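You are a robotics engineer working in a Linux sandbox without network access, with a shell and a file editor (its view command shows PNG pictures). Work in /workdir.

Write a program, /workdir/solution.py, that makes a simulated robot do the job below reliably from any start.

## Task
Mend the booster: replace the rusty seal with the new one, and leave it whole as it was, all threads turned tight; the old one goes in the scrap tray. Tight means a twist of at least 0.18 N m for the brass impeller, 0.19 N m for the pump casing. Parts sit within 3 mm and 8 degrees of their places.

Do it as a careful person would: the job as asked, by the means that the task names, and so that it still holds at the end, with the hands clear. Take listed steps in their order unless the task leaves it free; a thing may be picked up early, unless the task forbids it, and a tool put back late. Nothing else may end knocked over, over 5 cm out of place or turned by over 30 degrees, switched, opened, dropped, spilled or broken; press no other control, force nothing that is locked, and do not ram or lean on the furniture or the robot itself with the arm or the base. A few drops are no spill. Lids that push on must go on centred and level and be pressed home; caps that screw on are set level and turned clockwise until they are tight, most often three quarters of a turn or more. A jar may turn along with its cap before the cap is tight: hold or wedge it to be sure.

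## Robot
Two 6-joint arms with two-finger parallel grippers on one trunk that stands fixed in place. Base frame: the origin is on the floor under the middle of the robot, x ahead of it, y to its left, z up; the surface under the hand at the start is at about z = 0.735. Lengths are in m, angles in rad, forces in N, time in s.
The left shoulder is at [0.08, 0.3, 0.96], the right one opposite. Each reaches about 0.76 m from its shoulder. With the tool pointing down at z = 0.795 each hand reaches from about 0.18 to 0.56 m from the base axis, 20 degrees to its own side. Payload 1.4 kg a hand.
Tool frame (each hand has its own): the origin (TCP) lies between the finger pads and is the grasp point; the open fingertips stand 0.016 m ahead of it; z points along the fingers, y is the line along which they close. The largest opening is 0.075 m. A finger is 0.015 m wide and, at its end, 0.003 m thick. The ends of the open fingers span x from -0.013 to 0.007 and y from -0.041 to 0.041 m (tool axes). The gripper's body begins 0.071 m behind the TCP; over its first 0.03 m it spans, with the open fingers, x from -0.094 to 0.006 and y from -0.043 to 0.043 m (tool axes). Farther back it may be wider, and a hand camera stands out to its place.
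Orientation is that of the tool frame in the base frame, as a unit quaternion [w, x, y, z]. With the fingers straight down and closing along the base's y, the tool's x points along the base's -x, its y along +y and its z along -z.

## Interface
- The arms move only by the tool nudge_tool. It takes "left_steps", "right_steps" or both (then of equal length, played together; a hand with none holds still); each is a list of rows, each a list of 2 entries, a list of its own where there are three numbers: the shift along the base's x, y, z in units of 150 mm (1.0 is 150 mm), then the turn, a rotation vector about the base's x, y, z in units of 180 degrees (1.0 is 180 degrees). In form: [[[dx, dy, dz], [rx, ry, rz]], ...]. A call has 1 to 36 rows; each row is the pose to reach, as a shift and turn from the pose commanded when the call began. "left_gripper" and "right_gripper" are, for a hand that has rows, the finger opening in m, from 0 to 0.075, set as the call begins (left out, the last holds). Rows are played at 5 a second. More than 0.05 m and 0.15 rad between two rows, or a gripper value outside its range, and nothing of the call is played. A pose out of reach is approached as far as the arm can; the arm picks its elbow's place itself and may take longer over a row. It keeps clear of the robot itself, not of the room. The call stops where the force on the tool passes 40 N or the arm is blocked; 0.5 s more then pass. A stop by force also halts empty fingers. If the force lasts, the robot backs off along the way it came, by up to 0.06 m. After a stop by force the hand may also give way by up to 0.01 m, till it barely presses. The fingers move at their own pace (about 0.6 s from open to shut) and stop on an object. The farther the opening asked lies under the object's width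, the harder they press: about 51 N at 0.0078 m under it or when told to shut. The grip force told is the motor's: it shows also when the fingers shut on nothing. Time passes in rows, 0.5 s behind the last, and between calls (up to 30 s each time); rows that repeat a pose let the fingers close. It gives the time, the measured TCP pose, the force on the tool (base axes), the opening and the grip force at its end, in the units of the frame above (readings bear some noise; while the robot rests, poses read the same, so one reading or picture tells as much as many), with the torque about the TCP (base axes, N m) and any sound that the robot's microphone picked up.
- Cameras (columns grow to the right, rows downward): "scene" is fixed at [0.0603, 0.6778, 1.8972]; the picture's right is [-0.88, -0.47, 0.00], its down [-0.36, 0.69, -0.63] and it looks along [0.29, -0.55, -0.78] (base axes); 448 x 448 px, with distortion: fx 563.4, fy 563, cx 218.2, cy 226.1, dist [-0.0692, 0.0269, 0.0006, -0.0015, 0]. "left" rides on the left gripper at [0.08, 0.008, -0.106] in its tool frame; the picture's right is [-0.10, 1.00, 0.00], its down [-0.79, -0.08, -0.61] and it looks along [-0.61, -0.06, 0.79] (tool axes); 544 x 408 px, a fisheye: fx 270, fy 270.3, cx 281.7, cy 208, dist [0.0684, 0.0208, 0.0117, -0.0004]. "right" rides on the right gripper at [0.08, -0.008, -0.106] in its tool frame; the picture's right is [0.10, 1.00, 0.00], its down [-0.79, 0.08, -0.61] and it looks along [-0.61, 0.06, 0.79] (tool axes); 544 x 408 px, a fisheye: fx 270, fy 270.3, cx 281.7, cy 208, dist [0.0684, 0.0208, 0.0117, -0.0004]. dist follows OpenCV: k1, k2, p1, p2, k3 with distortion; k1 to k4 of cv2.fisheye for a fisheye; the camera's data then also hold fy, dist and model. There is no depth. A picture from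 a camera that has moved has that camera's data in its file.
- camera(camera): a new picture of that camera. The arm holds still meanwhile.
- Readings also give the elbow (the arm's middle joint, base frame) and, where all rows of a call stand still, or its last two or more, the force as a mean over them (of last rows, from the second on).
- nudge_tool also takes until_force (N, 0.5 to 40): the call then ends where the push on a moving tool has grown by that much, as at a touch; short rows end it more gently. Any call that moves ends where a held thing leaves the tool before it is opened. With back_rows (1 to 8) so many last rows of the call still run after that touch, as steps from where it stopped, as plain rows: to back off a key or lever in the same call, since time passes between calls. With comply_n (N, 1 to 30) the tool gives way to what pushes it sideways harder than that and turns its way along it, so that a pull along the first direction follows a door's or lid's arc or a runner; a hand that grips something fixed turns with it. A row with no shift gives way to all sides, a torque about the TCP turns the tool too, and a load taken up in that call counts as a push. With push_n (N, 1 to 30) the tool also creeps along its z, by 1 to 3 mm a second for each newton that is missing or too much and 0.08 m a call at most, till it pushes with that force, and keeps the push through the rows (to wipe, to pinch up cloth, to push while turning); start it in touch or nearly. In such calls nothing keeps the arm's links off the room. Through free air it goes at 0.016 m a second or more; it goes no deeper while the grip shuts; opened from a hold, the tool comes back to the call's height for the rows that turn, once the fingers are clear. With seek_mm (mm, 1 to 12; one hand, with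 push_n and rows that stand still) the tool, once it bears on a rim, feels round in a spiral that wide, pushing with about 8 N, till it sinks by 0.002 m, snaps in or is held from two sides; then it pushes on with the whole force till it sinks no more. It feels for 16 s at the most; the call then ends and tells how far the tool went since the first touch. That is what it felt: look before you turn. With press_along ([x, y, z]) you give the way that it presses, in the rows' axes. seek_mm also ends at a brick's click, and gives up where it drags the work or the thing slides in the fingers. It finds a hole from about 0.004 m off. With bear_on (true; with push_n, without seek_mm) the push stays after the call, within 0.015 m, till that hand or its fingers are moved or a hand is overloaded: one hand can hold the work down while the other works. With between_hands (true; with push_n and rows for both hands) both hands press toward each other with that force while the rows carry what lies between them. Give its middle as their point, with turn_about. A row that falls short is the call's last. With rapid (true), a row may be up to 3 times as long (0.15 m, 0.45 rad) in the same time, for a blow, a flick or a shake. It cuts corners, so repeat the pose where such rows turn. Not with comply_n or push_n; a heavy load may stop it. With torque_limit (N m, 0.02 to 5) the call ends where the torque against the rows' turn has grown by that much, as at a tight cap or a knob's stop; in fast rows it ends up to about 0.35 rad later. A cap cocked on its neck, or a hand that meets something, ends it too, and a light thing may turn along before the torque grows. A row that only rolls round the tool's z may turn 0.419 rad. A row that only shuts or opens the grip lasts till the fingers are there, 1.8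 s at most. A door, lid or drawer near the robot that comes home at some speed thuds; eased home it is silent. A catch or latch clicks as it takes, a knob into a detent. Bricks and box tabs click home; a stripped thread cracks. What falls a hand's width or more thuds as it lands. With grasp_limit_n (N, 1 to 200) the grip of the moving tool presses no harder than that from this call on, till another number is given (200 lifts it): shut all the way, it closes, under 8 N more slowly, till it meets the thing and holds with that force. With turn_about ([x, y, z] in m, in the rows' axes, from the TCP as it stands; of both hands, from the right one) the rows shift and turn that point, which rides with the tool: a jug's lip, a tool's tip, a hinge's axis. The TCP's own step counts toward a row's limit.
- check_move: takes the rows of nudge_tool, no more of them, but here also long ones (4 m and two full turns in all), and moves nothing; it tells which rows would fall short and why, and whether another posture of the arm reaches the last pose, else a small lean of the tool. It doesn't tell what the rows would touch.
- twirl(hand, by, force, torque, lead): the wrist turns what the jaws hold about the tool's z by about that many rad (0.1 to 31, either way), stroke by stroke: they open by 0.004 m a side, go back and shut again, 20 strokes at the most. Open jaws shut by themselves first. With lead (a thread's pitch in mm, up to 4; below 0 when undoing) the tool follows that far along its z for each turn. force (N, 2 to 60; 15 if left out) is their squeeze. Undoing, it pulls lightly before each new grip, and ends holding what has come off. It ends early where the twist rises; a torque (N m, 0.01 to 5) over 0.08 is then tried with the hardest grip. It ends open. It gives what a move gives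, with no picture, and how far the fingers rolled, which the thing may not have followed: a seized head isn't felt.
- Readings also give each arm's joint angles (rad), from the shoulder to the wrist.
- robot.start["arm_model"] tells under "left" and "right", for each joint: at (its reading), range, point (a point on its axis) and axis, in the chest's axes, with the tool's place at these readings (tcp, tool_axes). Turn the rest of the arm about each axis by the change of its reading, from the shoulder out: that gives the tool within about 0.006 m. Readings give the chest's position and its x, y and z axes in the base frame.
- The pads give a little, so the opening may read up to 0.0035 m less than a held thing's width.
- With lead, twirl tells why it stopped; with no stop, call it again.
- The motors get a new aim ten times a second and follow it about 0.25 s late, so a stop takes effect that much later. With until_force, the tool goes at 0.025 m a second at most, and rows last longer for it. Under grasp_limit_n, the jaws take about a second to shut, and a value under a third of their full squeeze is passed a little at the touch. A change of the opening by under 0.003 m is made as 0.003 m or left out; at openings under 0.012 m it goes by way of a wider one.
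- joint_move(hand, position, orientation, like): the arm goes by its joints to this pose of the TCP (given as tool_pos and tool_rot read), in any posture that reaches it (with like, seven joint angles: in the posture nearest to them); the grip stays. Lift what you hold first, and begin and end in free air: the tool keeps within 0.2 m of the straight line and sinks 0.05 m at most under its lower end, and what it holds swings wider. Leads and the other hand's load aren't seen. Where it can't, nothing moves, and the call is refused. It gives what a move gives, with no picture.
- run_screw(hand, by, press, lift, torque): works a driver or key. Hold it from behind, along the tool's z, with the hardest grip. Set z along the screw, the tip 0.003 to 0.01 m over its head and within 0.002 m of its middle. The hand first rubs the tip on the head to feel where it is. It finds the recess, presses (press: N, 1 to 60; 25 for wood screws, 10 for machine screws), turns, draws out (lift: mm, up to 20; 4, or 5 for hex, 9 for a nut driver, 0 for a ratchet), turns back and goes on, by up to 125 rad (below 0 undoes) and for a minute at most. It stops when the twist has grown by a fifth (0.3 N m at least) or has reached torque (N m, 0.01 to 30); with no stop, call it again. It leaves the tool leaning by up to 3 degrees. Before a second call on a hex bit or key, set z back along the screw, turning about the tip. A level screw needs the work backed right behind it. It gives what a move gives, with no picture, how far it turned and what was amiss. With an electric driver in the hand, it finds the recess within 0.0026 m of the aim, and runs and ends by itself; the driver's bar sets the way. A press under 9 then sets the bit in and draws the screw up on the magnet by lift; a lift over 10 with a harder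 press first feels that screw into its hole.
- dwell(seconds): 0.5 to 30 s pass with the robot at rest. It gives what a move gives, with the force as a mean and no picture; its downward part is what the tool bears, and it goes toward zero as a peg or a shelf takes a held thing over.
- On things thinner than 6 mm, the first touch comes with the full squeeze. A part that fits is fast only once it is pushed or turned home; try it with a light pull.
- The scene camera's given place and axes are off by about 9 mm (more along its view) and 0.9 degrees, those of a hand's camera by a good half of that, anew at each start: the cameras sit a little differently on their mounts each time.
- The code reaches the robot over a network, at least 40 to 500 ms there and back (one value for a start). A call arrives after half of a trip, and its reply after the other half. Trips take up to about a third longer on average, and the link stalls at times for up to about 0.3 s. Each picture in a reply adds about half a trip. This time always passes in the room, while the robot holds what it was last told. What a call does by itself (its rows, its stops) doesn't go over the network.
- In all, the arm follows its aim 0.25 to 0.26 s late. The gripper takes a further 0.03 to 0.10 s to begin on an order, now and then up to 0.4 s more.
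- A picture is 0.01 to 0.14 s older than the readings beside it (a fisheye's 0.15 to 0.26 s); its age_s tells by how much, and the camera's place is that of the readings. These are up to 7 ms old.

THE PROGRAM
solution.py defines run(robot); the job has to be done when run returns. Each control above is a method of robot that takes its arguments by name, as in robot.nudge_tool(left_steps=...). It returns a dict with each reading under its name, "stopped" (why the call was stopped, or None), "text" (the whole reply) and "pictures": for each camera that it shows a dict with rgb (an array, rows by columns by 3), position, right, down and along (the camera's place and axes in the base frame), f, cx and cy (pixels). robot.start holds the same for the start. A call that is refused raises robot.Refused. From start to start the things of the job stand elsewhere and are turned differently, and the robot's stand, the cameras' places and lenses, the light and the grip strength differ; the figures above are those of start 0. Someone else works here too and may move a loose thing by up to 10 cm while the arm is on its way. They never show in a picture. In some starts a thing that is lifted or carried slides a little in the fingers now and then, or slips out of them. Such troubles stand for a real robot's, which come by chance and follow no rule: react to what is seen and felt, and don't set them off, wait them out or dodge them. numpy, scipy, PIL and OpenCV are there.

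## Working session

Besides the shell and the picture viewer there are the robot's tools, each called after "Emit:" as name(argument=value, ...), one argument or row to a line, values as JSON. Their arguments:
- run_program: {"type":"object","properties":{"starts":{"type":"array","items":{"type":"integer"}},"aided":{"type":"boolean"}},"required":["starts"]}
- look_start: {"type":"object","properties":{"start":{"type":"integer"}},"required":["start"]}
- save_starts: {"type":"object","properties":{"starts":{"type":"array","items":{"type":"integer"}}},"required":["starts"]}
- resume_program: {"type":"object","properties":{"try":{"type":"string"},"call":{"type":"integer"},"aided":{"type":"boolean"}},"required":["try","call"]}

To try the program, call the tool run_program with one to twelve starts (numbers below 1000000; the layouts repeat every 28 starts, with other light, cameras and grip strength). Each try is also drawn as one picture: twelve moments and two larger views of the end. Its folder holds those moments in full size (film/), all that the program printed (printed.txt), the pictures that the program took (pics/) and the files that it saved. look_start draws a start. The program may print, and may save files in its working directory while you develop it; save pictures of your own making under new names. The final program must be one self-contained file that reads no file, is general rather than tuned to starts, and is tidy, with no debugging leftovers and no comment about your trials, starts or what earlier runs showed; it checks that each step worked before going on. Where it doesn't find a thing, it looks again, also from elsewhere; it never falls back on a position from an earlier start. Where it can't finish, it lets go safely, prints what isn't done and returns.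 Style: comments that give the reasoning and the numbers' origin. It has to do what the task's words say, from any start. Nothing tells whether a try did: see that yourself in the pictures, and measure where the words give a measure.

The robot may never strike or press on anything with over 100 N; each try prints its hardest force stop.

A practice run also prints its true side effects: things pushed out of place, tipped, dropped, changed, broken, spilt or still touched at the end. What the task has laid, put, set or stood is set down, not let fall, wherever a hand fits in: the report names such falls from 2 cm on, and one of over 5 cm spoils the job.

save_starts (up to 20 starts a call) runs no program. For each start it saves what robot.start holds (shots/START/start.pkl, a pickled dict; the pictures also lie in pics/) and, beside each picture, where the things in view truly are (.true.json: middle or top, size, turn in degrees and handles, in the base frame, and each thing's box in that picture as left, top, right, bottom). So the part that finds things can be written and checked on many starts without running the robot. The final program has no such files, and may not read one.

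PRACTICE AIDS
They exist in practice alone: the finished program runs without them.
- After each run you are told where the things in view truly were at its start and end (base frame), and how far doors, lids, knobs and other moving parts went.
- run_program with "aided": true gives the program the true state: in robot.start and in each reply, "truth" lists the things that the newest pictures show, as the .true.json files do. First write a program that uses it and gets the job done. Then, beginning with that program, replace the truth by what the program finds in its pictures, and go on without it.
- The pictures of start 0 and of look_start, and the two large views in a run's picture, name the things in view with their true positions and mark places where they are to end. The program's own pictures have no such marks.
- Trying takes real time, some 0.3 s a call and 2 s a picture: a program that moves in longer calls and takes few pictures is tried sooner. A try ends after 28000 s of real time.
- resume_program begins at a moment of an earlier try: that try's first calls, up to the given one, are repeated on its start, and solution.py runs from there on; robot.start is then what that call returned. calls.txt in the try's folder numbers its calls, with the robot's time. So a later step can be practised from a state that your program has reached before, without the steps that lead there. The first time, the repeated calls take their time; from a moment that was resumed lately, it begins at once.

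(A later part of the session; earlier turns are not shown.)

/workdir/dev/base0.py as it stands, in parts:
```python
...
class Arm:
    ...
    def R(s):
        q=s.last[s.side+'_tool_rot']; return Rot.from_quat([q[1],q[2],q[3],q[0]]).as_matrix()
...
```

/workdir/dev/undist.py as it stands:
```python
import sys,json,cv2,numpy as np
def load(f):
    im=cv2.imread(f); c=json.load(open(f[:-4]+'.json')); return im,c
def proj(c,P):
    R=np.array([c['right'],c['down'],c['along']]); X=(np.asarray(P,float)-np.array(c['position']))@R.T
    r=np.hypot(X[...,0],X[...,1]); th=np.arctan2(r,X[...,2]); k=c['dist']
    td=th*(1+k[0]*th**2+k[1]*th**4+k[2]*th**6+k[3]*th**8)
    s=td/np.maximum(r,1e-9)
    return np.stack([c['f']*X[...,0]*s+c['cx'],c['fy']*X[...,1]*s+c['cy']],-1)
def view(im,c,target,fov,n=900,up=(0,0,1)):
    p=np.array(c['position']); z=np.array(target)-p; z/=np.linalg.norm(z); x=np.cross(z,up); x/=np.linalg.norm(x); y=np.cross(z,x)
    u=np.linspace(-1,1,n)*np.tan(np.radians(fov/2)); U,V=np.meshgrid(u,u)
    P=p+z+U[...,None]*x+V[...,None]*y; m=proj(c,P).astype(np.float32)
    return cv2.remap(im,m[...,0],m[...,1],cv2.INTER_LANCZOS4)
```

View /tmp/a.png

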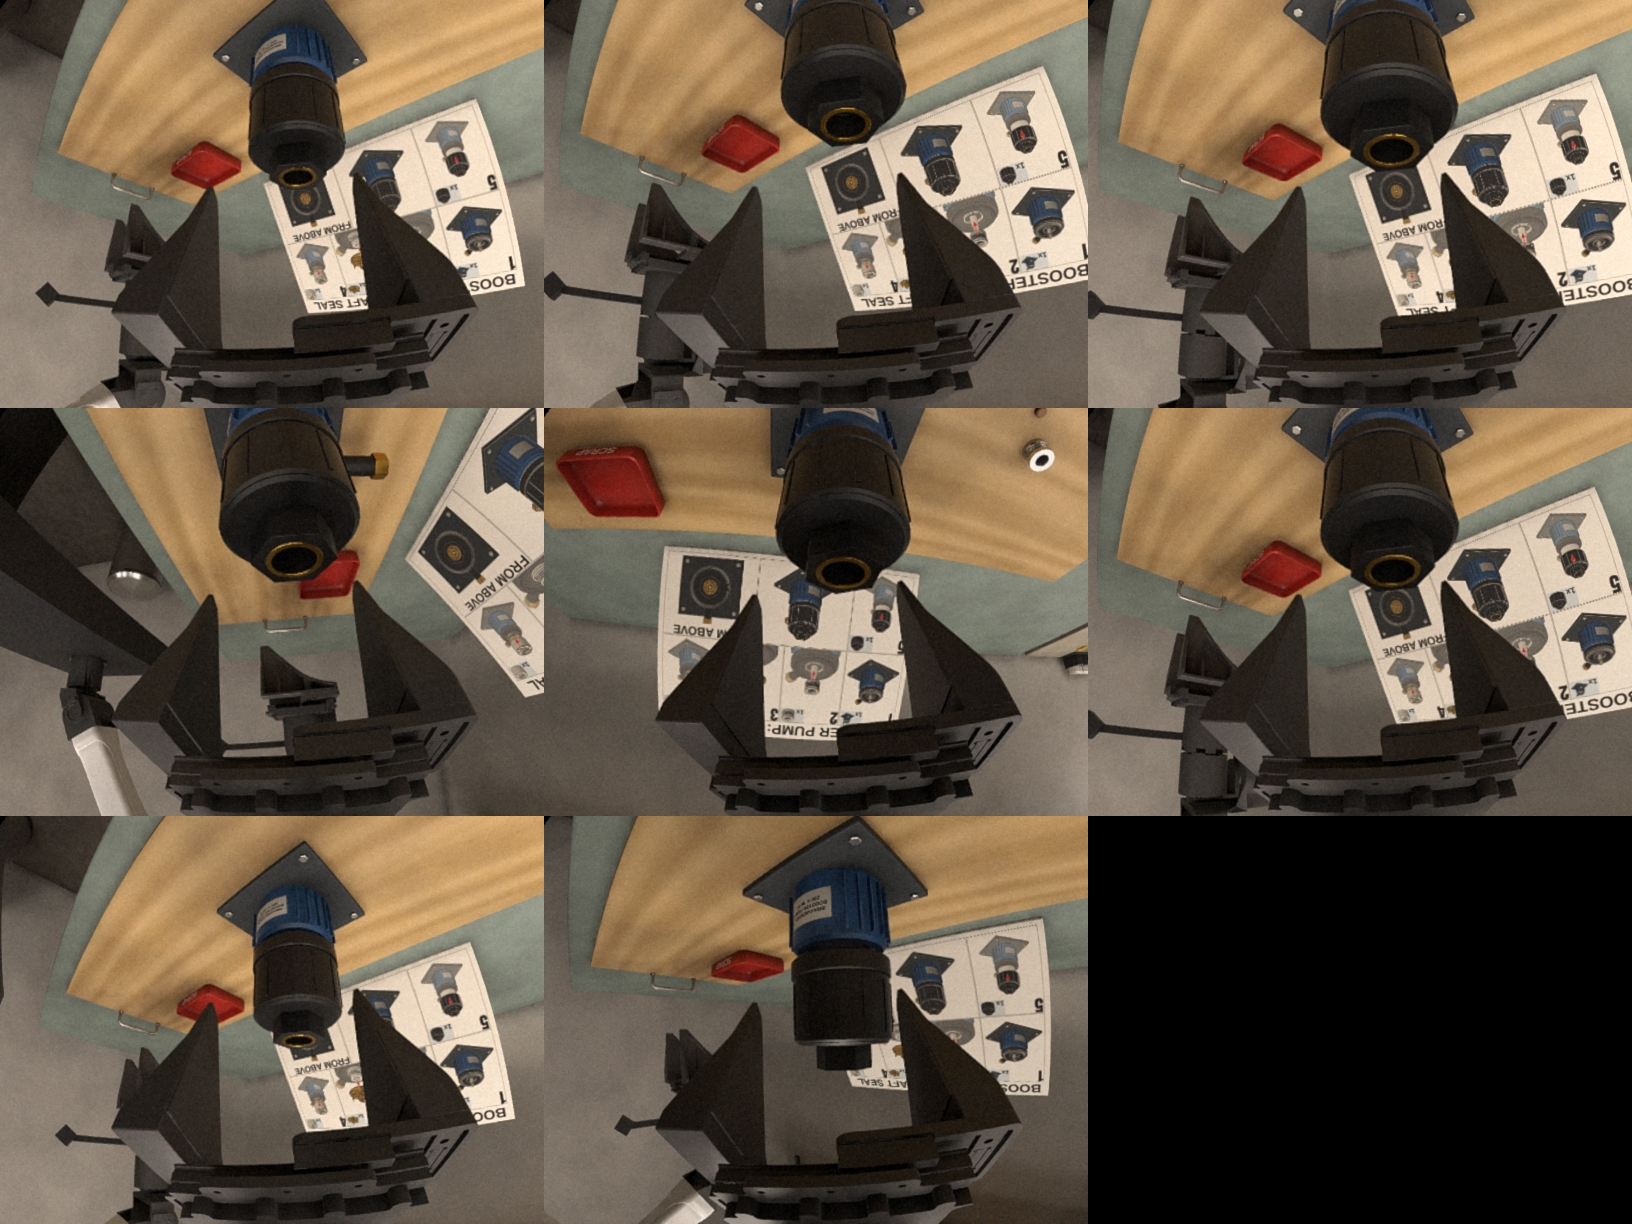

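```bash
cd /workdir; cat > /tmp/ov.py <<'EOF'
import sys,glob; sys.path.insert(0,'/workdir/dev')
from undist import *
def circ(c,r,z): a=np.linspace(0,2*np.pi,120); return np.c_[c[0]+r*np.cos(a),c[1]+r*np.sin(a),a*0+z]
def rect(c,a,b,z):
    P=np.array([[-a,-b],[a,-b],[a,b],[-a,b],[-a,-b]])+c; return np.vstack([np.c_[np.linspace(P[i],P[i+1],60),np.full(60,z)] for i in range(4)])
C=np.array([0.432,0]); out=[]
for k in ['017','020']:
    im,c=load(f'/workdir/runs/004_start0/pics/{k}_left.png'); S=3
    im=(255*(im/255.)**0.6).astype(np.uint8)
    im=cv2.resize(im,None,fx=S,fy=S,interpolation=cv2.INTER_CUBIC)
    for P in [rect(C,0.165,0.44,0.747),rect(C,0.06,0.065,0.752),circ(C,0.04,0.84),circ(C,0.015,0.912)]:
        cv2.polylines(im,[((proj(c,P)+.5)*S*16-8).astype(np.int32)],False,(0,255,0),1,cv2.LINE_AA,4)
    out.append(im[:820,520:1320])
cv2.imwrite('/tmp/a.png',np.hstack(out))
EOF
python3 /tmp/ov.py
```

```text
(no output)
```

View /tmp/a.png

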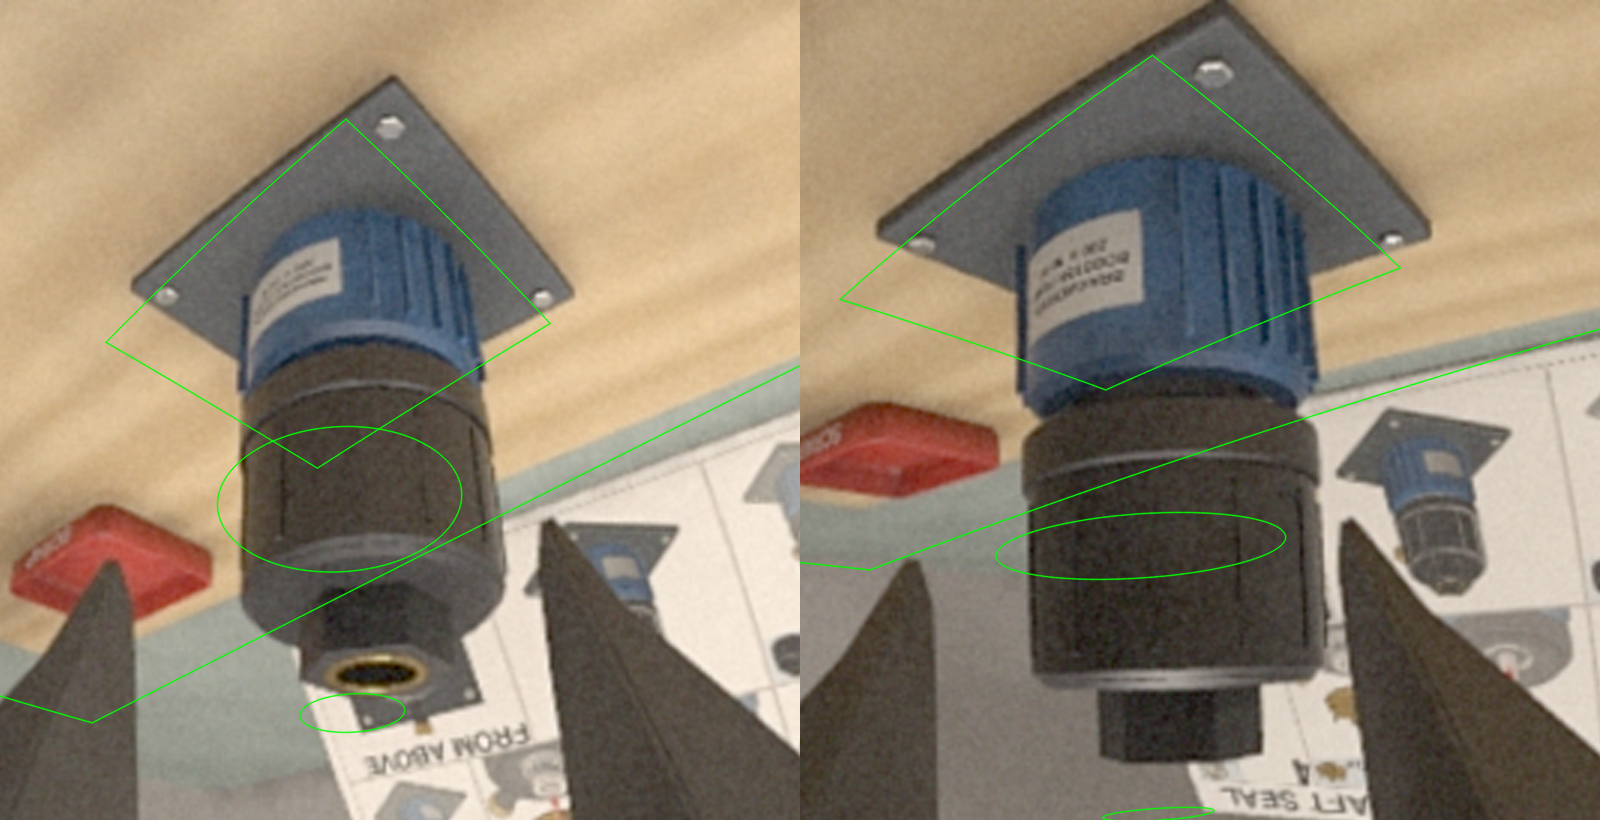

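```bash
cd /workdir; python3 -c "
import cv2,numpy as np
a=[cv2.resize(cv2.imread(f'shots/{i}/pics/000_{c}.png'),None,fx=0.5,fy=0.5,interpolation=cv2.INTER_AREA) for i in range(1,16) for c in ('right','left')]
cv2.imwrite('/tmp/a.png',np.vstack([np.hstack(a[i:i+6]) for i in range(0,30,6)]))
import pickle
for i in range(8):
  s=pickle.load(open(f'shots/{i}/start.pkl','rb'))
  from scipy.spatial.transform import Rotation as Rot
  for h in ('left','right'):
    p=s['pictures'][h]; q=s[h+'_tool_rot']; R=Rot.from_quat(q[1:]+q[:1]).as_matrix()
    print(i,h,((p['position']-s[h+'_tool_pos'])@R).round(4),(p['right']@R).round(3),(p['along']@R).round(3),p['f'],p['fy'],p['cx'],p['cy'],p['dist'],p['rgb'].shape)
"
```

```text
0 left [ 0.0795  0.0076 -0.1057] [-0.096  0.995  0.001] [-0.609 -0.059  0.791] 270.0 270.3 281.7 208.0 [ 0.0684  0.0208  0.0117 -0.0004] (408, 544, 3)
0 right [ 0.0809 -0.0073 -0.1056] [0.098 0.995 0.001] [-0.609  0.059  0.791] 270.0 270.3 281.7 208.0 [ 0.0684  0.0208  0.0117 -0.0004] (408, 544, 3)
1 left [ 0.0795  0.0082 -0.1059] [-0.1    0.995  0.001] [-0.609 -0.062  0.791] 270.0 270.3 281.7 208.0 [ 0.0684  0.0208  0.0117 -0.0004] (408, 544, 3)
1 right [ 0.0742 -0.0072 -0.1012] [ 0.097  0.995 -0.002] [-0.609  0.061  0.791] 270.0 270.3 281.7 208.0 [ 0.0684  0.0208  0.0117 -0.0004] (408, 544, 3)
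2 left [ 0.0796  0.0076 -0.106 ] [-0.098  0.995 -0.002] [-0.611 -0.059  0.789] 270.0 270.3 281.7 208.0 [ 0.0684  0.0208  0.0117 -0.0004] (408, 544, 3)
2 right [ 0.0773 -0.0074 -0.1037] [ 0.098  0.995 -0.001] [-0.611  0.061  0.789] 270.0 270.3 281.7 208.0 [ 0.0684  0.0208  0.0117 -0.0004] (408, 544, 3)
3 left [ 0.0795  0.0078 -0.1061] [-0.097  0.995  0.001] [-0.609 -0.06   0.791] 270.0 270.3 281.7 208.0 [ 0.0684  0.0208  0.0117 -0.0004] (408, 544, 3)
3 right [ 0.0793 -0.0059 -0.1053] [ 0.097  0.995 -0.002] [-0.609  0.061  0.791] 270.0 270.3 281.7 208.0 [ 0.0684  0.0208  0.0117 -0.0004] (408, 544, 3)
4 left [ 0.0795  0.0076 -0.106 ] [-0.099  0.995  0.001] [-0.61  -0.062  0.79 ] 270.0 270.3 281.7 208.0 [ 0.0684  0.0208  0.0117 -0.0004] (408, 544, 3)
4 right [ 0.0808 -0.0074 -0.1058] [0.096 0.995 0.   ] [-0.61   0.059  0.79 ] 270.0 270.3 281.7 208.0 [ 0.0684  0.0208  0.0117 -0.0004] (408, 544, 3)
5 left [ 0.0794  0.0077 -0.1059] [-0.096  0.995 -0.002] [-0.609 -0.057  0.791] 270.0 270.3 281.7 208.0 [ 0.0684  0.0208  0.0117 -0.0004] (408, 544, 3)
5 right [ 0.0808 -0.0073 -0.1058] [ 0.098  0.995 -0.   ] [-0.609  0.06   0.791] 270.0 270.3 281.7 208.0 [ 0.0684  0.0208  0.0117 -0.0004] (408, 544, 3)
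6 left [ 0.0795  0.0078 -0.106 ] [-0.099  0.995 -0.001] [-0.608 -0.06   0.792] 270.0 270.3 281.7 208.0 [ 0.0684  0.0208  0.0117 -0.0004] (408, 544, 3)
6 right [ 0.081  -0.0064 -0.1056] [0.096 0.995 0.   ] [-0.609  0.058  0.791] 270.0 270.3 281.7 208.0 [ 0.0684  0.0208  0.0117 -0.0004] (408, 544, 3)
7 left [ 0.0796  0.0082 -0.1057] [-0.098  0.995  0.003] [-0.609 -0.062  0.791] 270.0 270.3 281.7 208.0 [ 0.0684  0.0208  0.0117 -0.0004] (408, 544, 3)
7 right [ 0.0785 -0.0089 -0.1055] [0.099 0.995 0.001] [-0.609  0.06   0.791] 270.0 270.3 281.7 208.0 [ 0.0684  0.0208  0.0117 -0.0004] (408, 544, 3)
```

View /tmp/a.png

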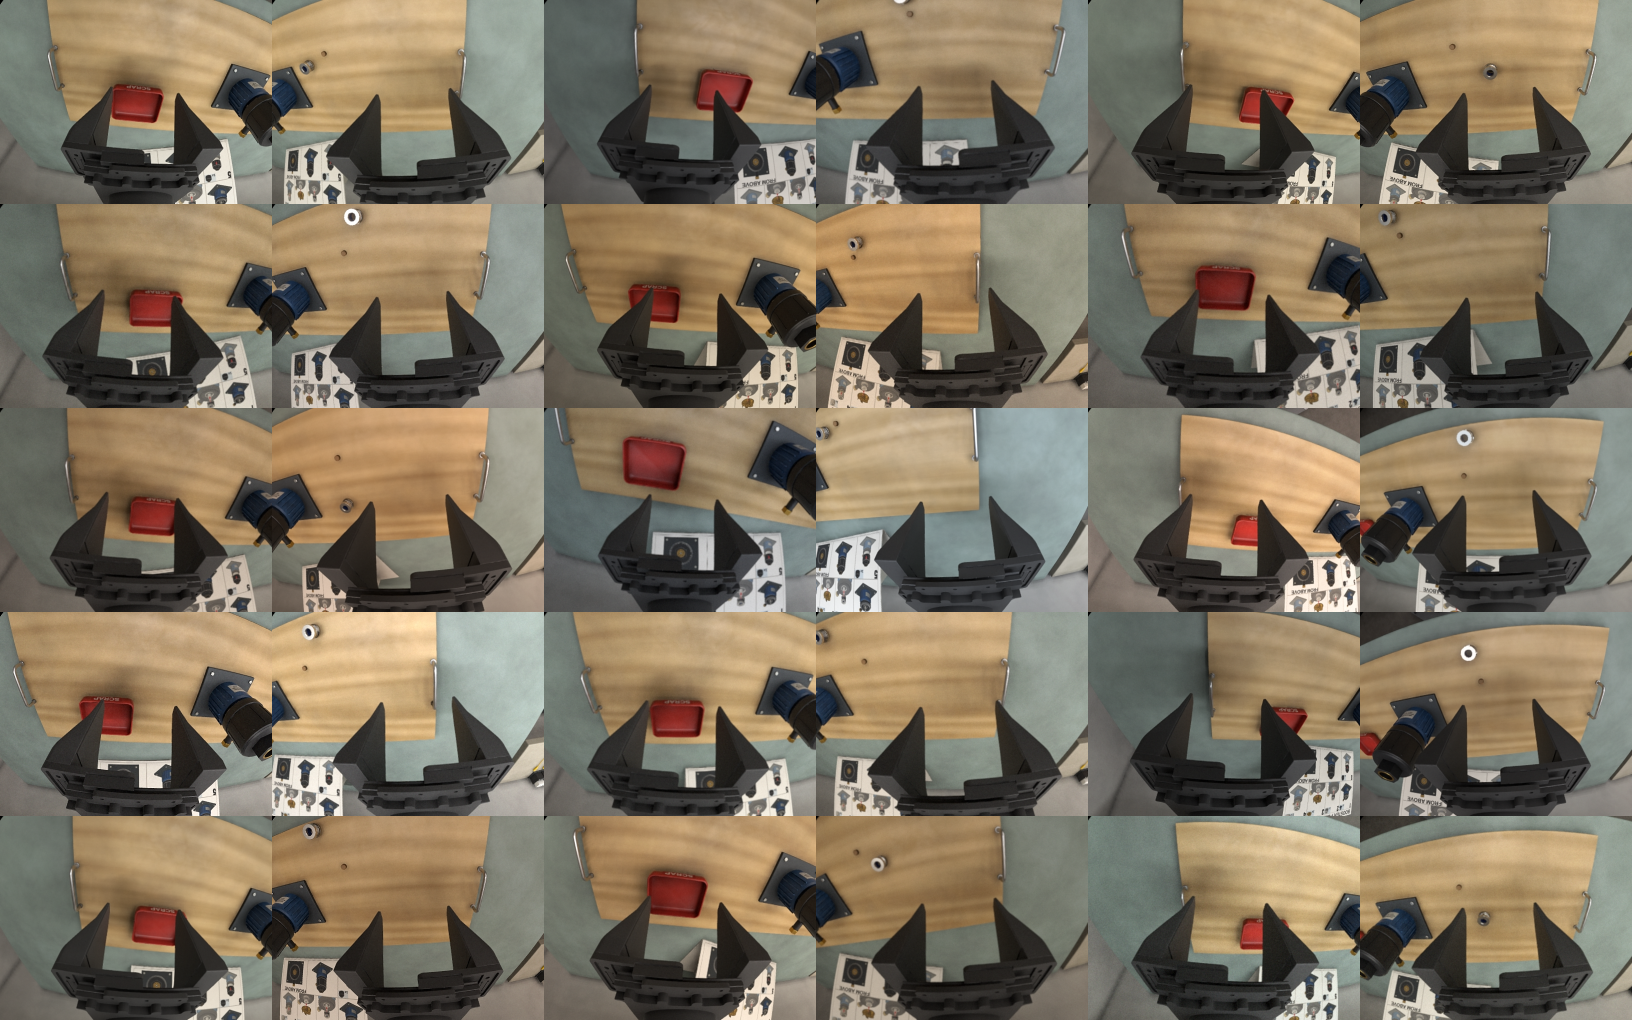

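```bash
cd /workdir; cat > /tmp/ba0.py <<'EOF'
import sys,glob; sys.path.insert(0,'/workdir/dev')
from undist import *
from scipy.optimize import least_squares
from scipy.spatial.transform import Rotation as Rot
# clicks
def px(x,y,o): return ((x-o+520+.5)/3-.5,(y+.5)/3-.5)
obs={'017':dict(c0=px(393,78,0),c1=px(133,292,0),c2=px(573,296,0),s0=px(390,127,0),s1=px(166,295,0),s2=px(542,297,0),ring=px(375,673,0)),
 '020':dict(c0=px(1222,16,800),c1=px(878,237,800),c2=px(1430,238,800),s0=px(1213,73,800),s1=px(922,244,800),s2=px(1392,240,800))}
cams={k:load(f'/workdir/runs/004_start0/pics/{k}_left.png')[1] for k in obs}
def cam(c,x):
    c=dict(c); R=Rot.from_rotvec(x[3:]).as_matrix(); c['position']=np.array(c['position'])+x[:3]
    for k in('right','down','along'): c[k]=R@c[k]
    return c
def res(x):
    t,a,b,h=x[12:]; r=[]
    P=dict(c0=[-.06,.065,t],c1=[-.06,-.065,t],c2=[.06,.065,t],s0=[-a,b,h],s1=[-a,-b,h],s2=[a,b,h],ring=[0,0,0.912])
    for i,k in enumerate(obs):
        c=cam(cams[k],x[6*i:6*i+6])
        for n,u in obs[k].items(): r+=list(proj(c,np.array(P[n])+[.432,0,0])-u)
    return np.r_[r,(x[0:3]-x[6:9])/0.004,(x[12]-0.752)/0.001]
s=least_squares(res,np.r_[np.zeros(12),.752,.05,.055,.755]); print(s.x[:12].reshape(2,6)*[1e3,1e3,1e3,57.3,57.3,57.3],s.x[12:],s.fun.round(1))
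EOF
python3 /tmp/ba0.py
```

```text
[[-12.57390182  -8.06088258   0.23428086  -3.2438196   -1.46501529
    2.40461913]
 [-14.11751834  -6.82165233   1.15394152  -3.89629862  -1.34723542
    1.68109051]] [0.7517676  0.04943186 0.0550293  0.75491745] [-0.   1.1 -0.7 -0.7  0.5 -0.1 -0.2 -0.3  0.3  0.3  0.  -0.   0.1 -0.2
 -0.1  0.2 -0.3  0.   0.3 -0.3  0.2 -0.2  0.1  0.  -0.2  0.3  0.4 -0.3
 -0.2 -0.2]
```

```bash
cd /workdir; python3 -c "
import cv2,numpy as np
im=cv2.imread('shots/10/pics/000_left.png')
im=(255*(im/255.)**0.55).astype(np.uint8)
im=cv2.resize(im[140:408,70:470],None,fx=4,fy=4,interpolation=cv2.INTER_CUBIC)
cv2.imwrite('/tmp/a.png',im)
"
```

```text
(no output)
```

View /tmp/a.png

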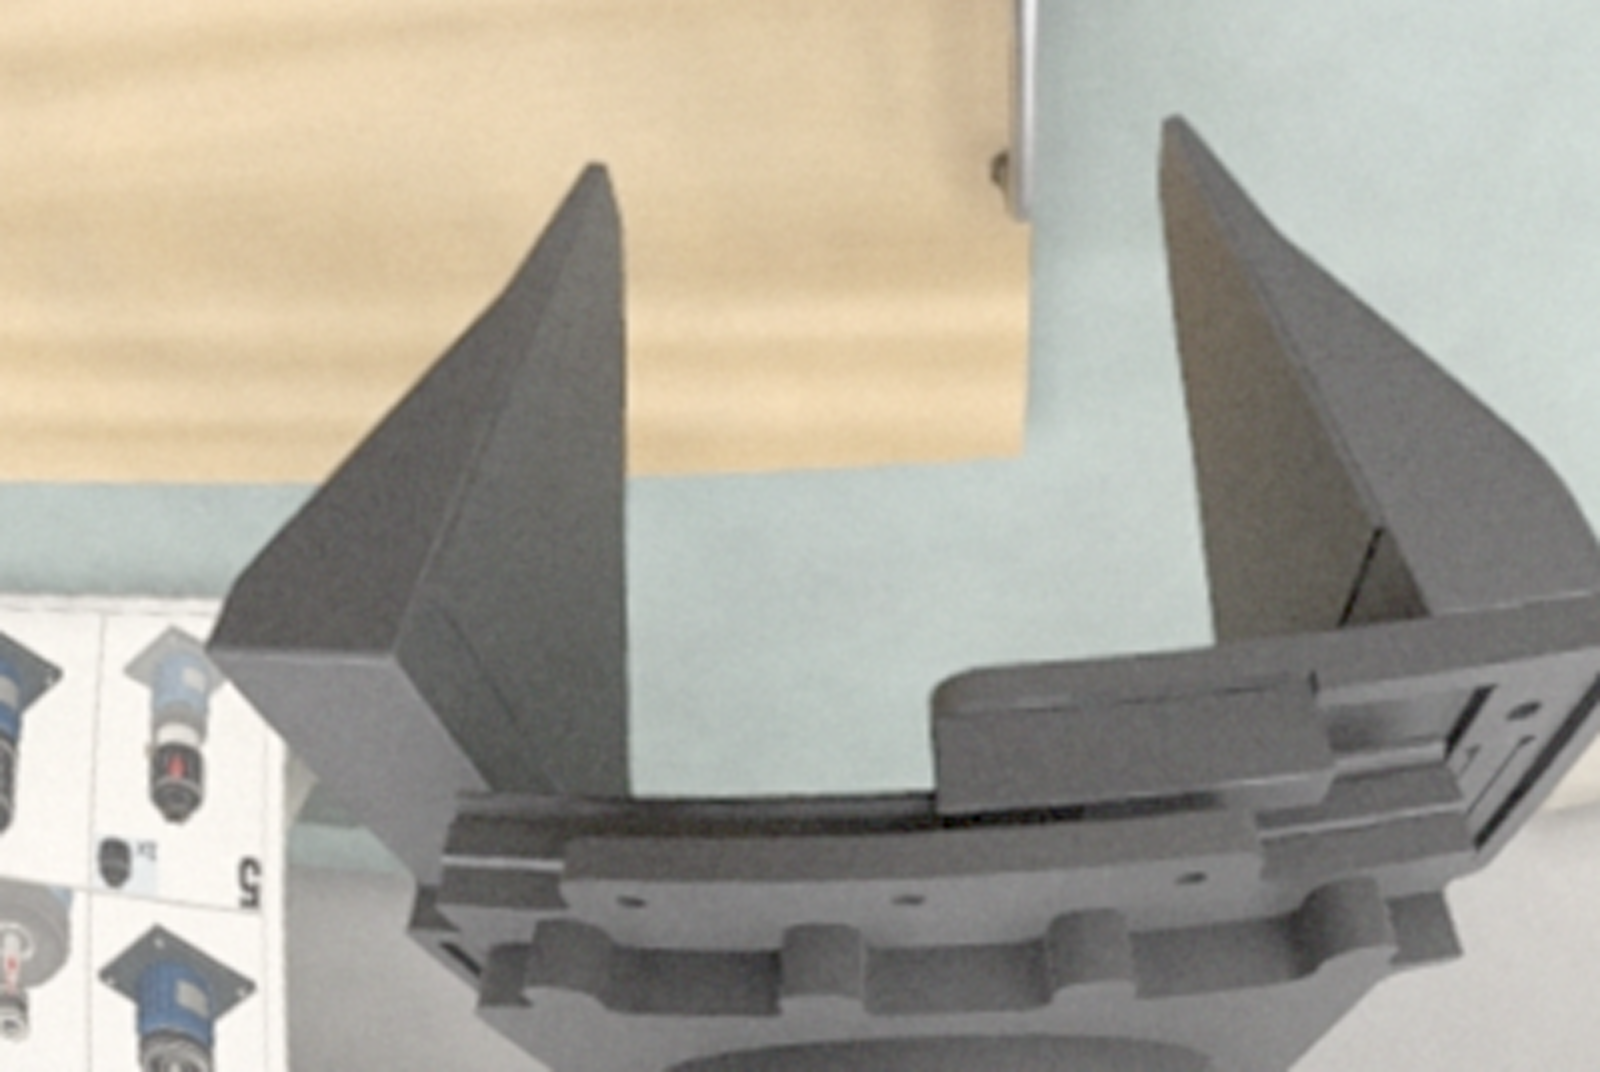

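```bash
cd /workdir; cat > dev/p1_core.py <<'EOF'
import numpy as np
import cv2
from scipy.spatial.transform import Rotation

# ---------------------------------------------------------------- geometry

UP = np.array([0.0, 0.0, 1.0])


def rot(vector):
    return cv2.Rodrigues(np.asarray(vector, float))[0]


def rotvec(matrix):
    return Rotation.from_matrix(matrix).as_rotvec()


def pose(position=(0, 0, 0), rotation=np.eye(3)):
    frame = np.eye(4)
    frame[:3, :3], frame[:3, 3] = rotation, position
    return frame


def inv(frame):
    return pose(-frame[:3, :3].T @ frame[:3, 3], frame[:3, :3].T)


def apply(frame, points):
    return np.asarray(points, float) @ frame[:3, :3].T + frame[:3, 3]


def about(pivot, turn, shift=(0, 0, 0)):
    """The rigid motion that turns about a pivot and then shifts."""
    matrix = rot(turn)
    return pose(np.asarray(pivot) - matrix @ pivot + shift, matrix)


def unit(vectors):
    vectors = np.asarray(vectors, float)
    return vectors / np.maximum(np.linalg.norm(vectors, axis=-1, keepdims=True), 1e-12)


def wrap(angle, period=2 * np.pi):
    return (angle + period / 2) % period - period / 2


def heading(angle):
    return np.stack([np.cos(angle), np.sin(angle), np.zeros_like(angle)], -1)


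# ---------------------------------------------------------------- pictures

BRIGHT, WARM, COLOUR, BLUE = range(4)


class Picture:
    """A picture with its lens, and the channels in which edges are sought."""

    def __init__(self, data):
        self.data = data
        self.rgb = cv2.GaussianBlur(np.asarray(data["rgb"], np.float32), (0, 0), 0.6)
        self.height, self.width = self.rgb.shape[:2]
        self.focal = np.array([data["f"], data.get("fy", data["f"])])
        self.centre = np.array([data["cx"], data["cy"]])
        self.given = pose(data["position"], Rotation.from_matrix(
            np.column_stack([data["right"], data["down"], data["along"]])).as_matrix())
        self.hidden = np.zeros((self.height, self.width), np.uint8)

    def project(self, points):
        """Pixels of points given in the camera's frame."""
        k = self.data["dist"]
        x, y, z = np.moveaxis(points, -1, 0)
        off = np.maximum(np.hypot(x, y), 1e-9)
        angle = np.arctan2(off, z)
        if self.data["model"] == "fisheye":
            a = np.minimum(angle, 1.6)
            radius = a * (1 + k[0] * a**2 + k[1] * a**4 + k[2] * a**6 + k[3] * a**8)
        else:
            a = np.tan(np.minimum(angle, 0.9))
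            radius = a * (1 + k[0] * a**2 + k[1] * a**4)
        return np.stack([x, y], -1) * (radius / off)[..., None] * self.focal + self.centre

    def rays(self, pixels):
        """Unit rays in the camera's frame through pixels of a fisheye."""
        plane = (np.asarray(pixels, float) - self.centre) / self.focal
        radius = np.maximum(np.linalg.norm(plane, axis=-1), 1e-9)
        a, k = np.linspace(0, 1.5, 600), self.data["dist"]
        angle = np.interp(radius, a * (1 + k[0] * a**2 + k[1] * a**4 + k[2] * a**6 + k[3] * a**8), a)
        return np.concatenate([plane * (np.sin(angle) / radius)[..., None], np.cos(angle)[..., None]], -1)

    def sample(self, pixels, image=None):
        image = self.rgb if image is None else image
        flat = np.asarray(pixels, np.float32).reshape(-1, 2)
        rows = -(-len(flat) // 1000) or 1
        grid = np.zeros((rows * 1000, 2), np.float32)
        grid[:len(flat)] = flat
        values = cv2.remap(image, grid.reshape(rows, 1000, 2), None, cv2.INTER_LINEAR,
                           borderMode=cv2.BORDER_REPLICATE)
        return values.reshape(rows * 1000, -1)[:len(flat)].reshape(np.shape(pixels)[:-1] + image.shape[2:])

    def shows(self, pixels, margin=3):
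        inside = ((pixels >= margin) & (pixels < np.array([self.width, self.height]) - 1 - margin)).all(-1)
        return inside & (self.sample(pixels, self.hidden) == 0)

    def hide(self, points, margin):
        """Mask the convex outline of points given in the camera's frame."""
        hull = cv2.convexHull(np.round(self.project(points)).astype(np.int32).reshape(-1, 2))
        cv2.fillConvexPoly(self.hidden, hull, 255)
        cv2.polylines(self.hidden, [hull], True, 255, 2 * margin + 1)

    def edge_offsets(self, pixels, normals, channel, sign, reach):
        """How far along each normal the best edge lies, and how strong it is."""
        steps = np.arange(-reach - 1.5, reach + 1.51, 0.5)
        across = normals[:, ::-1] * [1, -1]
        line = pixels[:, None] + steps[:, None] * normals[:, None]
        colour = sum(self.sample(line + k * across[:, None]) for k in (-1, 0, 1)) / 3
        slope = (colour[:, 4:] - colour[:, :-4]) + 2 * (colour[:, 3:-1] - colour[:, 1:-3])
        slope /= 4
        red, green, blue = np.moveaxis(slope, -1, 0)
        options = np.stack([(red + green + blue) / 3, red - 0.5 * (green + blue),
                            np.sqrt((slope**2).mean(-1)), blue - 0.5 * red])
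        strength = options[channel, np.arange(len(pixels))] * np.where(channel == COLOUR, 1, sign)[:, None]
        steps = steps[2:-2]
        peak = (strength[:, 1:-1] >= strength[:, :-2]) & (strength[:, 1:-1] > strength[:, 2:])
        merit = np.where(peak, strength[:, 1:-1], 0) * np.exp(-0.5 * (steps[1:-1] / (0.9 * reach))**2)
        best = merit.argmax(1) + 1
        a, b, c = (strength[np.arange(len(pixels)), best + k] for k in (-1, 0, 1))
        fine = np.clip(0.5 * (a - c) / np.minimum(a - 2 * b + c, -1e-6), -0.5, 0.5)
        return steps[best] + 0.5 * fine, np.where(merit.max(1) > 0, b, 0)


class Edges:
    """Points on a body's edges: place, tangent, a direction that leads across the edge, and what is
    expected that way (a channel, and +1 if it rises, -1 if it falls)."""

    def __init__(self):
        self.parts = []

    def add(self, points, tangents, across, channel, sign=1, group=0, weight=1.0):
        shape = np.shape(points)
        self.parts.append([np.asarray(points, float), np.broadcast_to(tangents, shape), np.broadcast_to(across, shape)]
                          + [np.broadcast_to(value, shape[:1]) for value in (channel, sign, group, weight)])

    def line(self, start, end, count, *what, **more):
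        share = (np.arange(count)[:, None] + 0.5) / count
        start, end = np.asarray(start, float), np.asarray(end, float)
        self.add(start + share * (end - start), unit(end - start), *what, **more)

    def arrays(self):
        return [np.concatenate(column) for column in zip(*self.parts)]


def edge_pixels(picture, frame, edges):
    """The visible edge points with their pixels and the edges' normals in the picture."""
    points, tangents, across, *rest = edges.arrays()
    pixels, ahead, beside = picture.project(apply(frame, np.stack([points, points + 2e-4 * tangents,
                                                                   points + 2e-4 * across])))
    normals = unit(ahead - pixels)[:, ::-1] * [1, -1]
    normals *= np.sign(((beside - pixels) * normals).sum(1))[:, None]
    seen = picture.shows(pixels)
    return [column[seen] for column in (points, pixels, normals, *rest)]


class Fit:
    """Pulls a body's edges onto the edges of a picture.

    `frame` is the first guess of the body's pose in the camera's frame, `model(eye)` gives its edges as seen
    from a place in its own frame, `spread` tells how far the guess may be off (three shifts and three turns about
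    `pivot`, in the body's axes), and `reaches` how many pixels are searched in each round.
    """

    def __init__(self, picture, frame, model, spread, reaches, pivot=(0, 0, 0), start=None):
        spread, pivot = np.asarray(spread, float), np.asarray(pivot, float)
        x = np.zeros(6) if start is None else np.array(start, float)
        self.share, self.support, self.doubt, self.groups = 0.0, 0.0, spread, {}
        for reach in reaches:
            now = frame @ about(pivot, x[3:], x[:3])
            points, pixels, normals, channel, sign, group, weight = edge_pixels(picture, now, model(inv(now)[:3, 3]))
            if len(points) < 8:
                break
            offsets, strength = picture.edge_offsets(pixels, normals, channel, sign, reach)
            # The pictures' grain gives slopes of up to 2 grey levels a pixel.
            trust = np.clip((strength - 1.5) / 4, 0, 1)
            moved = np.stack([apply(frame @ about(pivot, y[3:], y[:3]), points) for y in x + 1e-5 * np.eye(6)])
            slopes = (((picture.project(moved) - pixels) * normals).sum(-1) / 1e-5).T * spread
            step = np.zeros(6)
            for scale in np.geomspace(reach, max(0.25 * reach, 0.45), 5):
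                left = offsets - slopes @ step
                weights = weight * trust / (1 + (left / scale)**2)**2 / max(0.25 * reach, 0.6)**2
                information = slopes.T @ (slopes * weights[:, None]) + np.eye(6)
                step = np.linalg.solve(information, slopes.T @ (weights * offsets) - x / spread)
            x = x + step * spread
            left = offsets - slopes @ step
            good = trust * np.exp(-0.5 * (left / 0.8)**2)
            self.share, self.support = good.mean(), good.sum()
            self.doubt = np.sqrt(np.diag(np.linalg.inv(information))) * spread
            self.groups = {g: (good[group == g].sum(), int((group == g).sum())) for g in np.unique(group)}
            self.debug = points, pixels, normals, offsets, left, good, group
        self.x, self.frame = x, frame @ about(pivot, x[3:], x[:3])
        self.merit = self.support - 0.5 * ((x / spread)**2).sum()
EOF
cat > dev/util.py <<'EOF'
import json,pickle,glob,sys,cv2,numpy as np
np.set_printoptions(suppress=True,linewidth=200,precision=4)
def start(i): return pickle.load(open(f'/workdir/shots/{i}/start.pkl','rb'))
def loadpic(f):
    c=json.load(open(f[:-4]+'.json')); c['rgb']=cv2.imread(f)[...,::-1].copy(); return c
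def truth0(i):
    T={}
    for c in ['scene','left','right']:
        for t in json.load(open(f'/workdir/shots/{i}/pics/000_{c}.true.json'))['things']:
            if 'centre' in t: T[t['name']]=t
    return T
def draw(pic,fits,S=2,crop=None,gamma=0.7):
    im=(255*(pic.data['rgb'][...,::-1]/255.)**gamma).astype(np.uint8)
    im=cv2.resize(im,None,fx=S,fy=S,interpolation=cv2.INTER_CUBIC)
    for f in fits:
        if not hasattr(f,'debug'): continue
        _,px,n,off,left,good,g=f.debug
        for p,nn,o,l,gd in zip(px,n,off,left,good):
            q=((p+nn*(o-l)+.5)*S-.5)*16
            cv2.circle(im,(int(q[0]),int(q[1])),16,(0,255,0) if gd>.5 else (0,0,255),-1,cv2.LINE_AA,4)
    if crop: im=im[crop[1]*S:crop[3]*S,crop[0]*S:crop[2]*S]
    return im
def sheet(ims,cols,f='/tmp/a.png'):
    h=max(i.shape[0] for i in ims); w=max(i.shape[1] for i in ims); rows=-(-len(ims)//cols)
    o=np.zeros((rows*h,cols*w,3),np.uint8)
    for k,i in enumerate(ims): o[(k//cols)*h:(k//cols)*h+i.shape[0],(k%cols)*w:(k%cols)*w+i.shape[1]]=i
    cv2.imwrite(f,o)
EOF
cat > /tmp/g.py <<'EOF'
import sys; sys.path.insert(0,'/workdir/dev')
from p1_core import *; from util import *
from scipy.optimize import least_squares
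def mount(s):
    z=unit([-0.6093,-0.0597*s,0.7907]); x=unit([-0.0975*s,0.9952,0]); x=unit(x-z*(x@z))
    return pose([0.0795,0.0078*s,-0.106],np.column_stack([x,np.cross(z,x),z]))
pic=Picture(start(10)['pictures']['left']); M=mount(1)
def hit(x,y,ax,val):
    d=M[:3,:3]@pic.rays([(x+.5)/4-.5+70,(y+.5)/4-.5+140]); return M[:3,3]+d*(val-M[ax,3])/d[ax]
for x,y in [(606,163),(622,220),(632,790),(392,655)]: print(hit(x,y,1,-0.0375))
for x,y in [(1163,120),(1160,180),(1215,640),(1430,612)]: print(hit(x,y,1,0.0375))
for x,y in [(590,163),(500,295),(240,578),(210,648),(1180,116),(1280,238),(1520,435),(1600,560),(935,690),(940,790),(632,795)]: print(hit(x,y,0,0.005))
EOF
python3 /tmp/g.py
```

```text
[-0.0027 -0.0375  0.0329]
[-0.0137 -0.0375  0.0334]
[-0.0639 -0.0375 -0.0372]
[ 0.0076 -0.0375 -0.0598]
[ 0.0172  0.0375 -0.0014]
[ 0.0096  0.0375 -0.0021]
[-0.0218  0.0375 -0.0438]
[ 0.0246  0.0375 -0.0723]
[ 0.005  -0.0357  0.0204]
[ 0.005  -0.0414 -0.0082]
[ 0.005  -0.0586 -0.0499]
[ 0.005  -0.0584 -0.0581]
[0.005  0.0459 0.02  ]
[ 0.005   0.0506 -0.0089]
[ 0.005   0.0649 -0.0426]
[ 0.005   0.0657 -0.0579]
[ 0.005   0.0072 -0.0625]
[ 0.005   0.0071 -0.071 ]
[ 0.005  -0.0157 -0.0707]
```

```bash
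cd /workdir; cat > /tmp/g.py <<'EOF'
import sys; sys.path.insert(0,'/workdir/dev')
from p1_core import *; from util import *
def mount(s):
    z=unit([-0.6093,-0.0597*s,0.7907]); x=unit([-0.0975*s,0.9952,0]); x=unit(x-z*(x@z))
    return pose([0.0795,0.0078*s,-0.106],np.column_stack([x,np.cross(z,x),z]))
# geometry: inner (x,z)*3, outer (x,y,z)*3, bar z
G=np.array([0.005,0.016, -0.005,0.015, -0.044,-0.042,  0.005,0.003,0.016, 0.005,0.0085,-0.0085, 0.005,0.024,-0.046, -0.062,-0.071])
GS=np.array([.001,.0003,.005,.005,.02,.001, .001,.003,.0003,.003,.005,.01,.003,.005,.001,.005,.005])
G0=G.copy()
def model(G,w=0.075):
    E=Edges()
    for s in(-1,1):
        I=[[G[2*k],s*w/2,G[2*k+1]] for k in range(3)]
        O=[[G[6+3*k],s*(w/2+G[7+3*k]),G[8+3*k]] for k in range(3)]
        E.line(I[0],I[1],4,[0,-s,0.3],BRIGHT); E.line(I[1],I[2],24,[0,-s,0],BRIGHT)
        E.line(O[0],O[1],14,[0,s,0],BRIGHT); E.line(O[1],O[2],16,[0,s,0],BRIGHT)
        E.line((np.array(I[0])*2+O[0])/3,(np.array(O[0])*2+I[0])/3,2,[0,0,1],BRIGHT)
    E.line([0.005,0.008,G[15]],[0.005,0.022,G[15]],8,[0,0,1],BRIGHT)
    E.line([0.005,-0.016,G[16]],[0.005,-0.002,G[16]],8,[0,0,1],BRIGHT)
    return E
pics=[(Picture(start(i)['pictures'][h]),inv(mount(s)),mount(s)[:3,3]) for i in range(28) for h,s in(('left',1),('right',-1))]
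SP=np.array([.003]*3+[.006]*3)
X=[None]*56
for it in range(8):
    fits=[]
    for k,(p,F,piv) in enumerate(pics):
        if it<3:
            c=[Fit(p,F,lambda e:model(G),SP,[14,8,5,3,2],piv,[0,dy,dz,0,0,0]) for dy in(-.005,0,.005) for dz in(-.005,.005)]
            f=max(c,key=lambda f:f.merit)
        else: f=Fit(p,F,lambda e:model(G),SP,[3,2,2],piv,X[k])
        X[k]=f.x; fits.append(f)
    # Schur
    H=np.diag(1/GS**2)*1.0; b=(G0-G)/GS**2
    for (p,F,piv),f in zip(pics,fits):
        def px(G,x): return p.project(apply(F@about(piv,x[3:],x[:3]),model(G).arrays()[0]))
        pts,pix,n,ch,sg,_,_=edge_pixels(p,f.frame,model(G))
        if len(pts)!=len(px(G,f.x)): continue
        off,st=p.edge_offsets(pix,n,ch,sg,4 if it<4 else 2)
        w=np.clip((st-1.5)/4,0,1)/(1+(off/(2 if it<4 else .6))**2)**2/0.6**2
        A=np.array([((px(G+d,f.x)-pix)*n).sum(1)/1e-5 for d in np.eye(len(G))*1e-5]).T
        B=np.array([((px(G,f.x+d)-pix)*n).sum(1)/1e-5 for d in np.eye(6)*1e-5]).T
        HB=B.T@(B*w[:,None])+np.diag(1/SP**2); bB=B.T@(w*off)-f.x/SP**2; C=A.T@(B*w[:,None])
        H=H+A.T@(A*w[:,None])-C@np.linalg.solve(HB,C.T); b=b+A.T@(w*off)-C@np.linalg.solve(HB,bB)
    G=G+np.linalg.solve(H,b)
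    print(it,np.mean([f.share for f in fits]),min(f.share for f in fits),G*1000)
X=np.array(X); print(X.mean(0)*1000,X.std(0)*1000, fits[0].doubt*1000)
print([round(f.share,2) for f in fits])
sheet([draw(pics[k][0],[fits[k]],2,(90,130,490,350)) for k in (0,1,20,21,12,13)],2)
EOF
time python3 /tmp/g.py
```

```text
0 0.7044091713756343 0.4967632450071995 [  4.8337  16.2814  -7.1721  15.9919 -46.8971 -42.0025   5.8668   2.3831  15.8824   7.1328   6.6011 -12.8411   8.6759  18.7345 -46.085  -62.0665 -71.3274]
1 0.8399842702974113 0.5773101498942625 [  4.9883  16.3202  -7.4863  15.7981 -46.6861 -42.0023   6.2351   2.2513  15.8554   7.8985   6.1795 -13.6633   9.7262  17.6329 -46.0673 -62.1919 -71.834 ]
2 0.8566342735925289 0.6500039054773114 [  5.4254  16.3481  -7.178   15.533  -46.0136 -42.0032   6.7804   2.2363  15.8714   8.5817   6.1029 -13.9124  10.5332  17.3101 -46.0587 -61.9917 -71.892 ]
3 0.8619608934354862 0.6737475949438227 [  5.342   16.3662  -7.315   15.3522 -45.9673 -42.0034   6.7735   2.2266  15.8824   8.5874   6.098  -13.971   10.5468  17.2702 -46.0551 -62.0327 -72.0166]
4 0.8630306765902128 0.6829382695156481 [  5.0576  16.3701  -7.7145  15.3082 -46.1049 -42.0001   6.5853   2.2041  15.8791   8.3931   6.0853 -14.0121  10.2879  17.3097 -46.0568 -62.1442 -72.1245]
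5 0.8632575782647827 0.6825869485243246 [  5.0538  16.3722  -7.7863  15.2286 -45.9824 -42.0004   6.6469   2.1926  15.8874   8.4693   6.0717 -14.058   10.3807  17.2582 -46.0586 -62.1339 -72.1315]
6 0.863288207548271 0.6840408439064719 [  5.0154  16.3787  -7.8673  15.1526 -45.9256 -42.0006   6.6623   2.1832  15.8927   8.4919   6.0663 -14.0957  10.405   17.2351 -46.0582 -62.1477 -72.1511]
7 0.8632428948897728 0.6847389053541564 [  4.9822  16.3862  -7.9301  15.0892 -45.8923 -42.0007   6.6685   2.1761  15.8934   8.5053   6.0603 -14.1255  10.4192  17.2161 -46.0583 -62.162  -72.1671]
[0.0439 0.0091 0.4538 1.5332 0.2665 0.814 ] [3.1546 2.3295 4.3721 5.1785 4.0505 3.5871] [0.213  0.5383 0.1355 2.0908 2.2006 3.3571]
[np.float64(0.96), np.float64(0.82), np.float64(0.96), np.float64(0.68), np.float64(0.87), np.float64(0.82), np.float64(0.95), np.float64(0.8), np.float64(0.95), np.float64(0.8), np.float64(0.91), np.float64(0.7), np.float64(0.96), np.float64(0.76), np.float64(0.9), np.float64(0.8), np.float64(0.95), np.float64(0.83), np.float64(0.89), np.float64(0.84), np.float64(0.96), np.float64(0.78), np.float64(0.89), np.float64(0.81), np.float64(0.94), np.float64(0.79), np.float64(0.94), np.float64(0.78), np.float64(0.89), np.float64(0.75), np.float64(0.94), np.float64(0.83), np.float64(0.91), np.float64(0.83), np.float64(0.93), np.float64(0.83), np.float64(0.9), np.float64(0.85), np.float64(0.93), np.float64(0.84), np.float64(0.95), np.float64(0.84), np.float64(0.95), np.float64(0.82), np.float64(0.94), np.float64(0.79), np.float64(0.9), np.float64(0.81), np.float64(0.95), np.float64(0.81), np.float64(0.9), np.float64(0.74), np.float64(0.88), np.float64(0.82), np.float64(0.95), np.float64(0.82)]
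real	0m12.516s
user	0m12.432s
sys	0m0.264s
```

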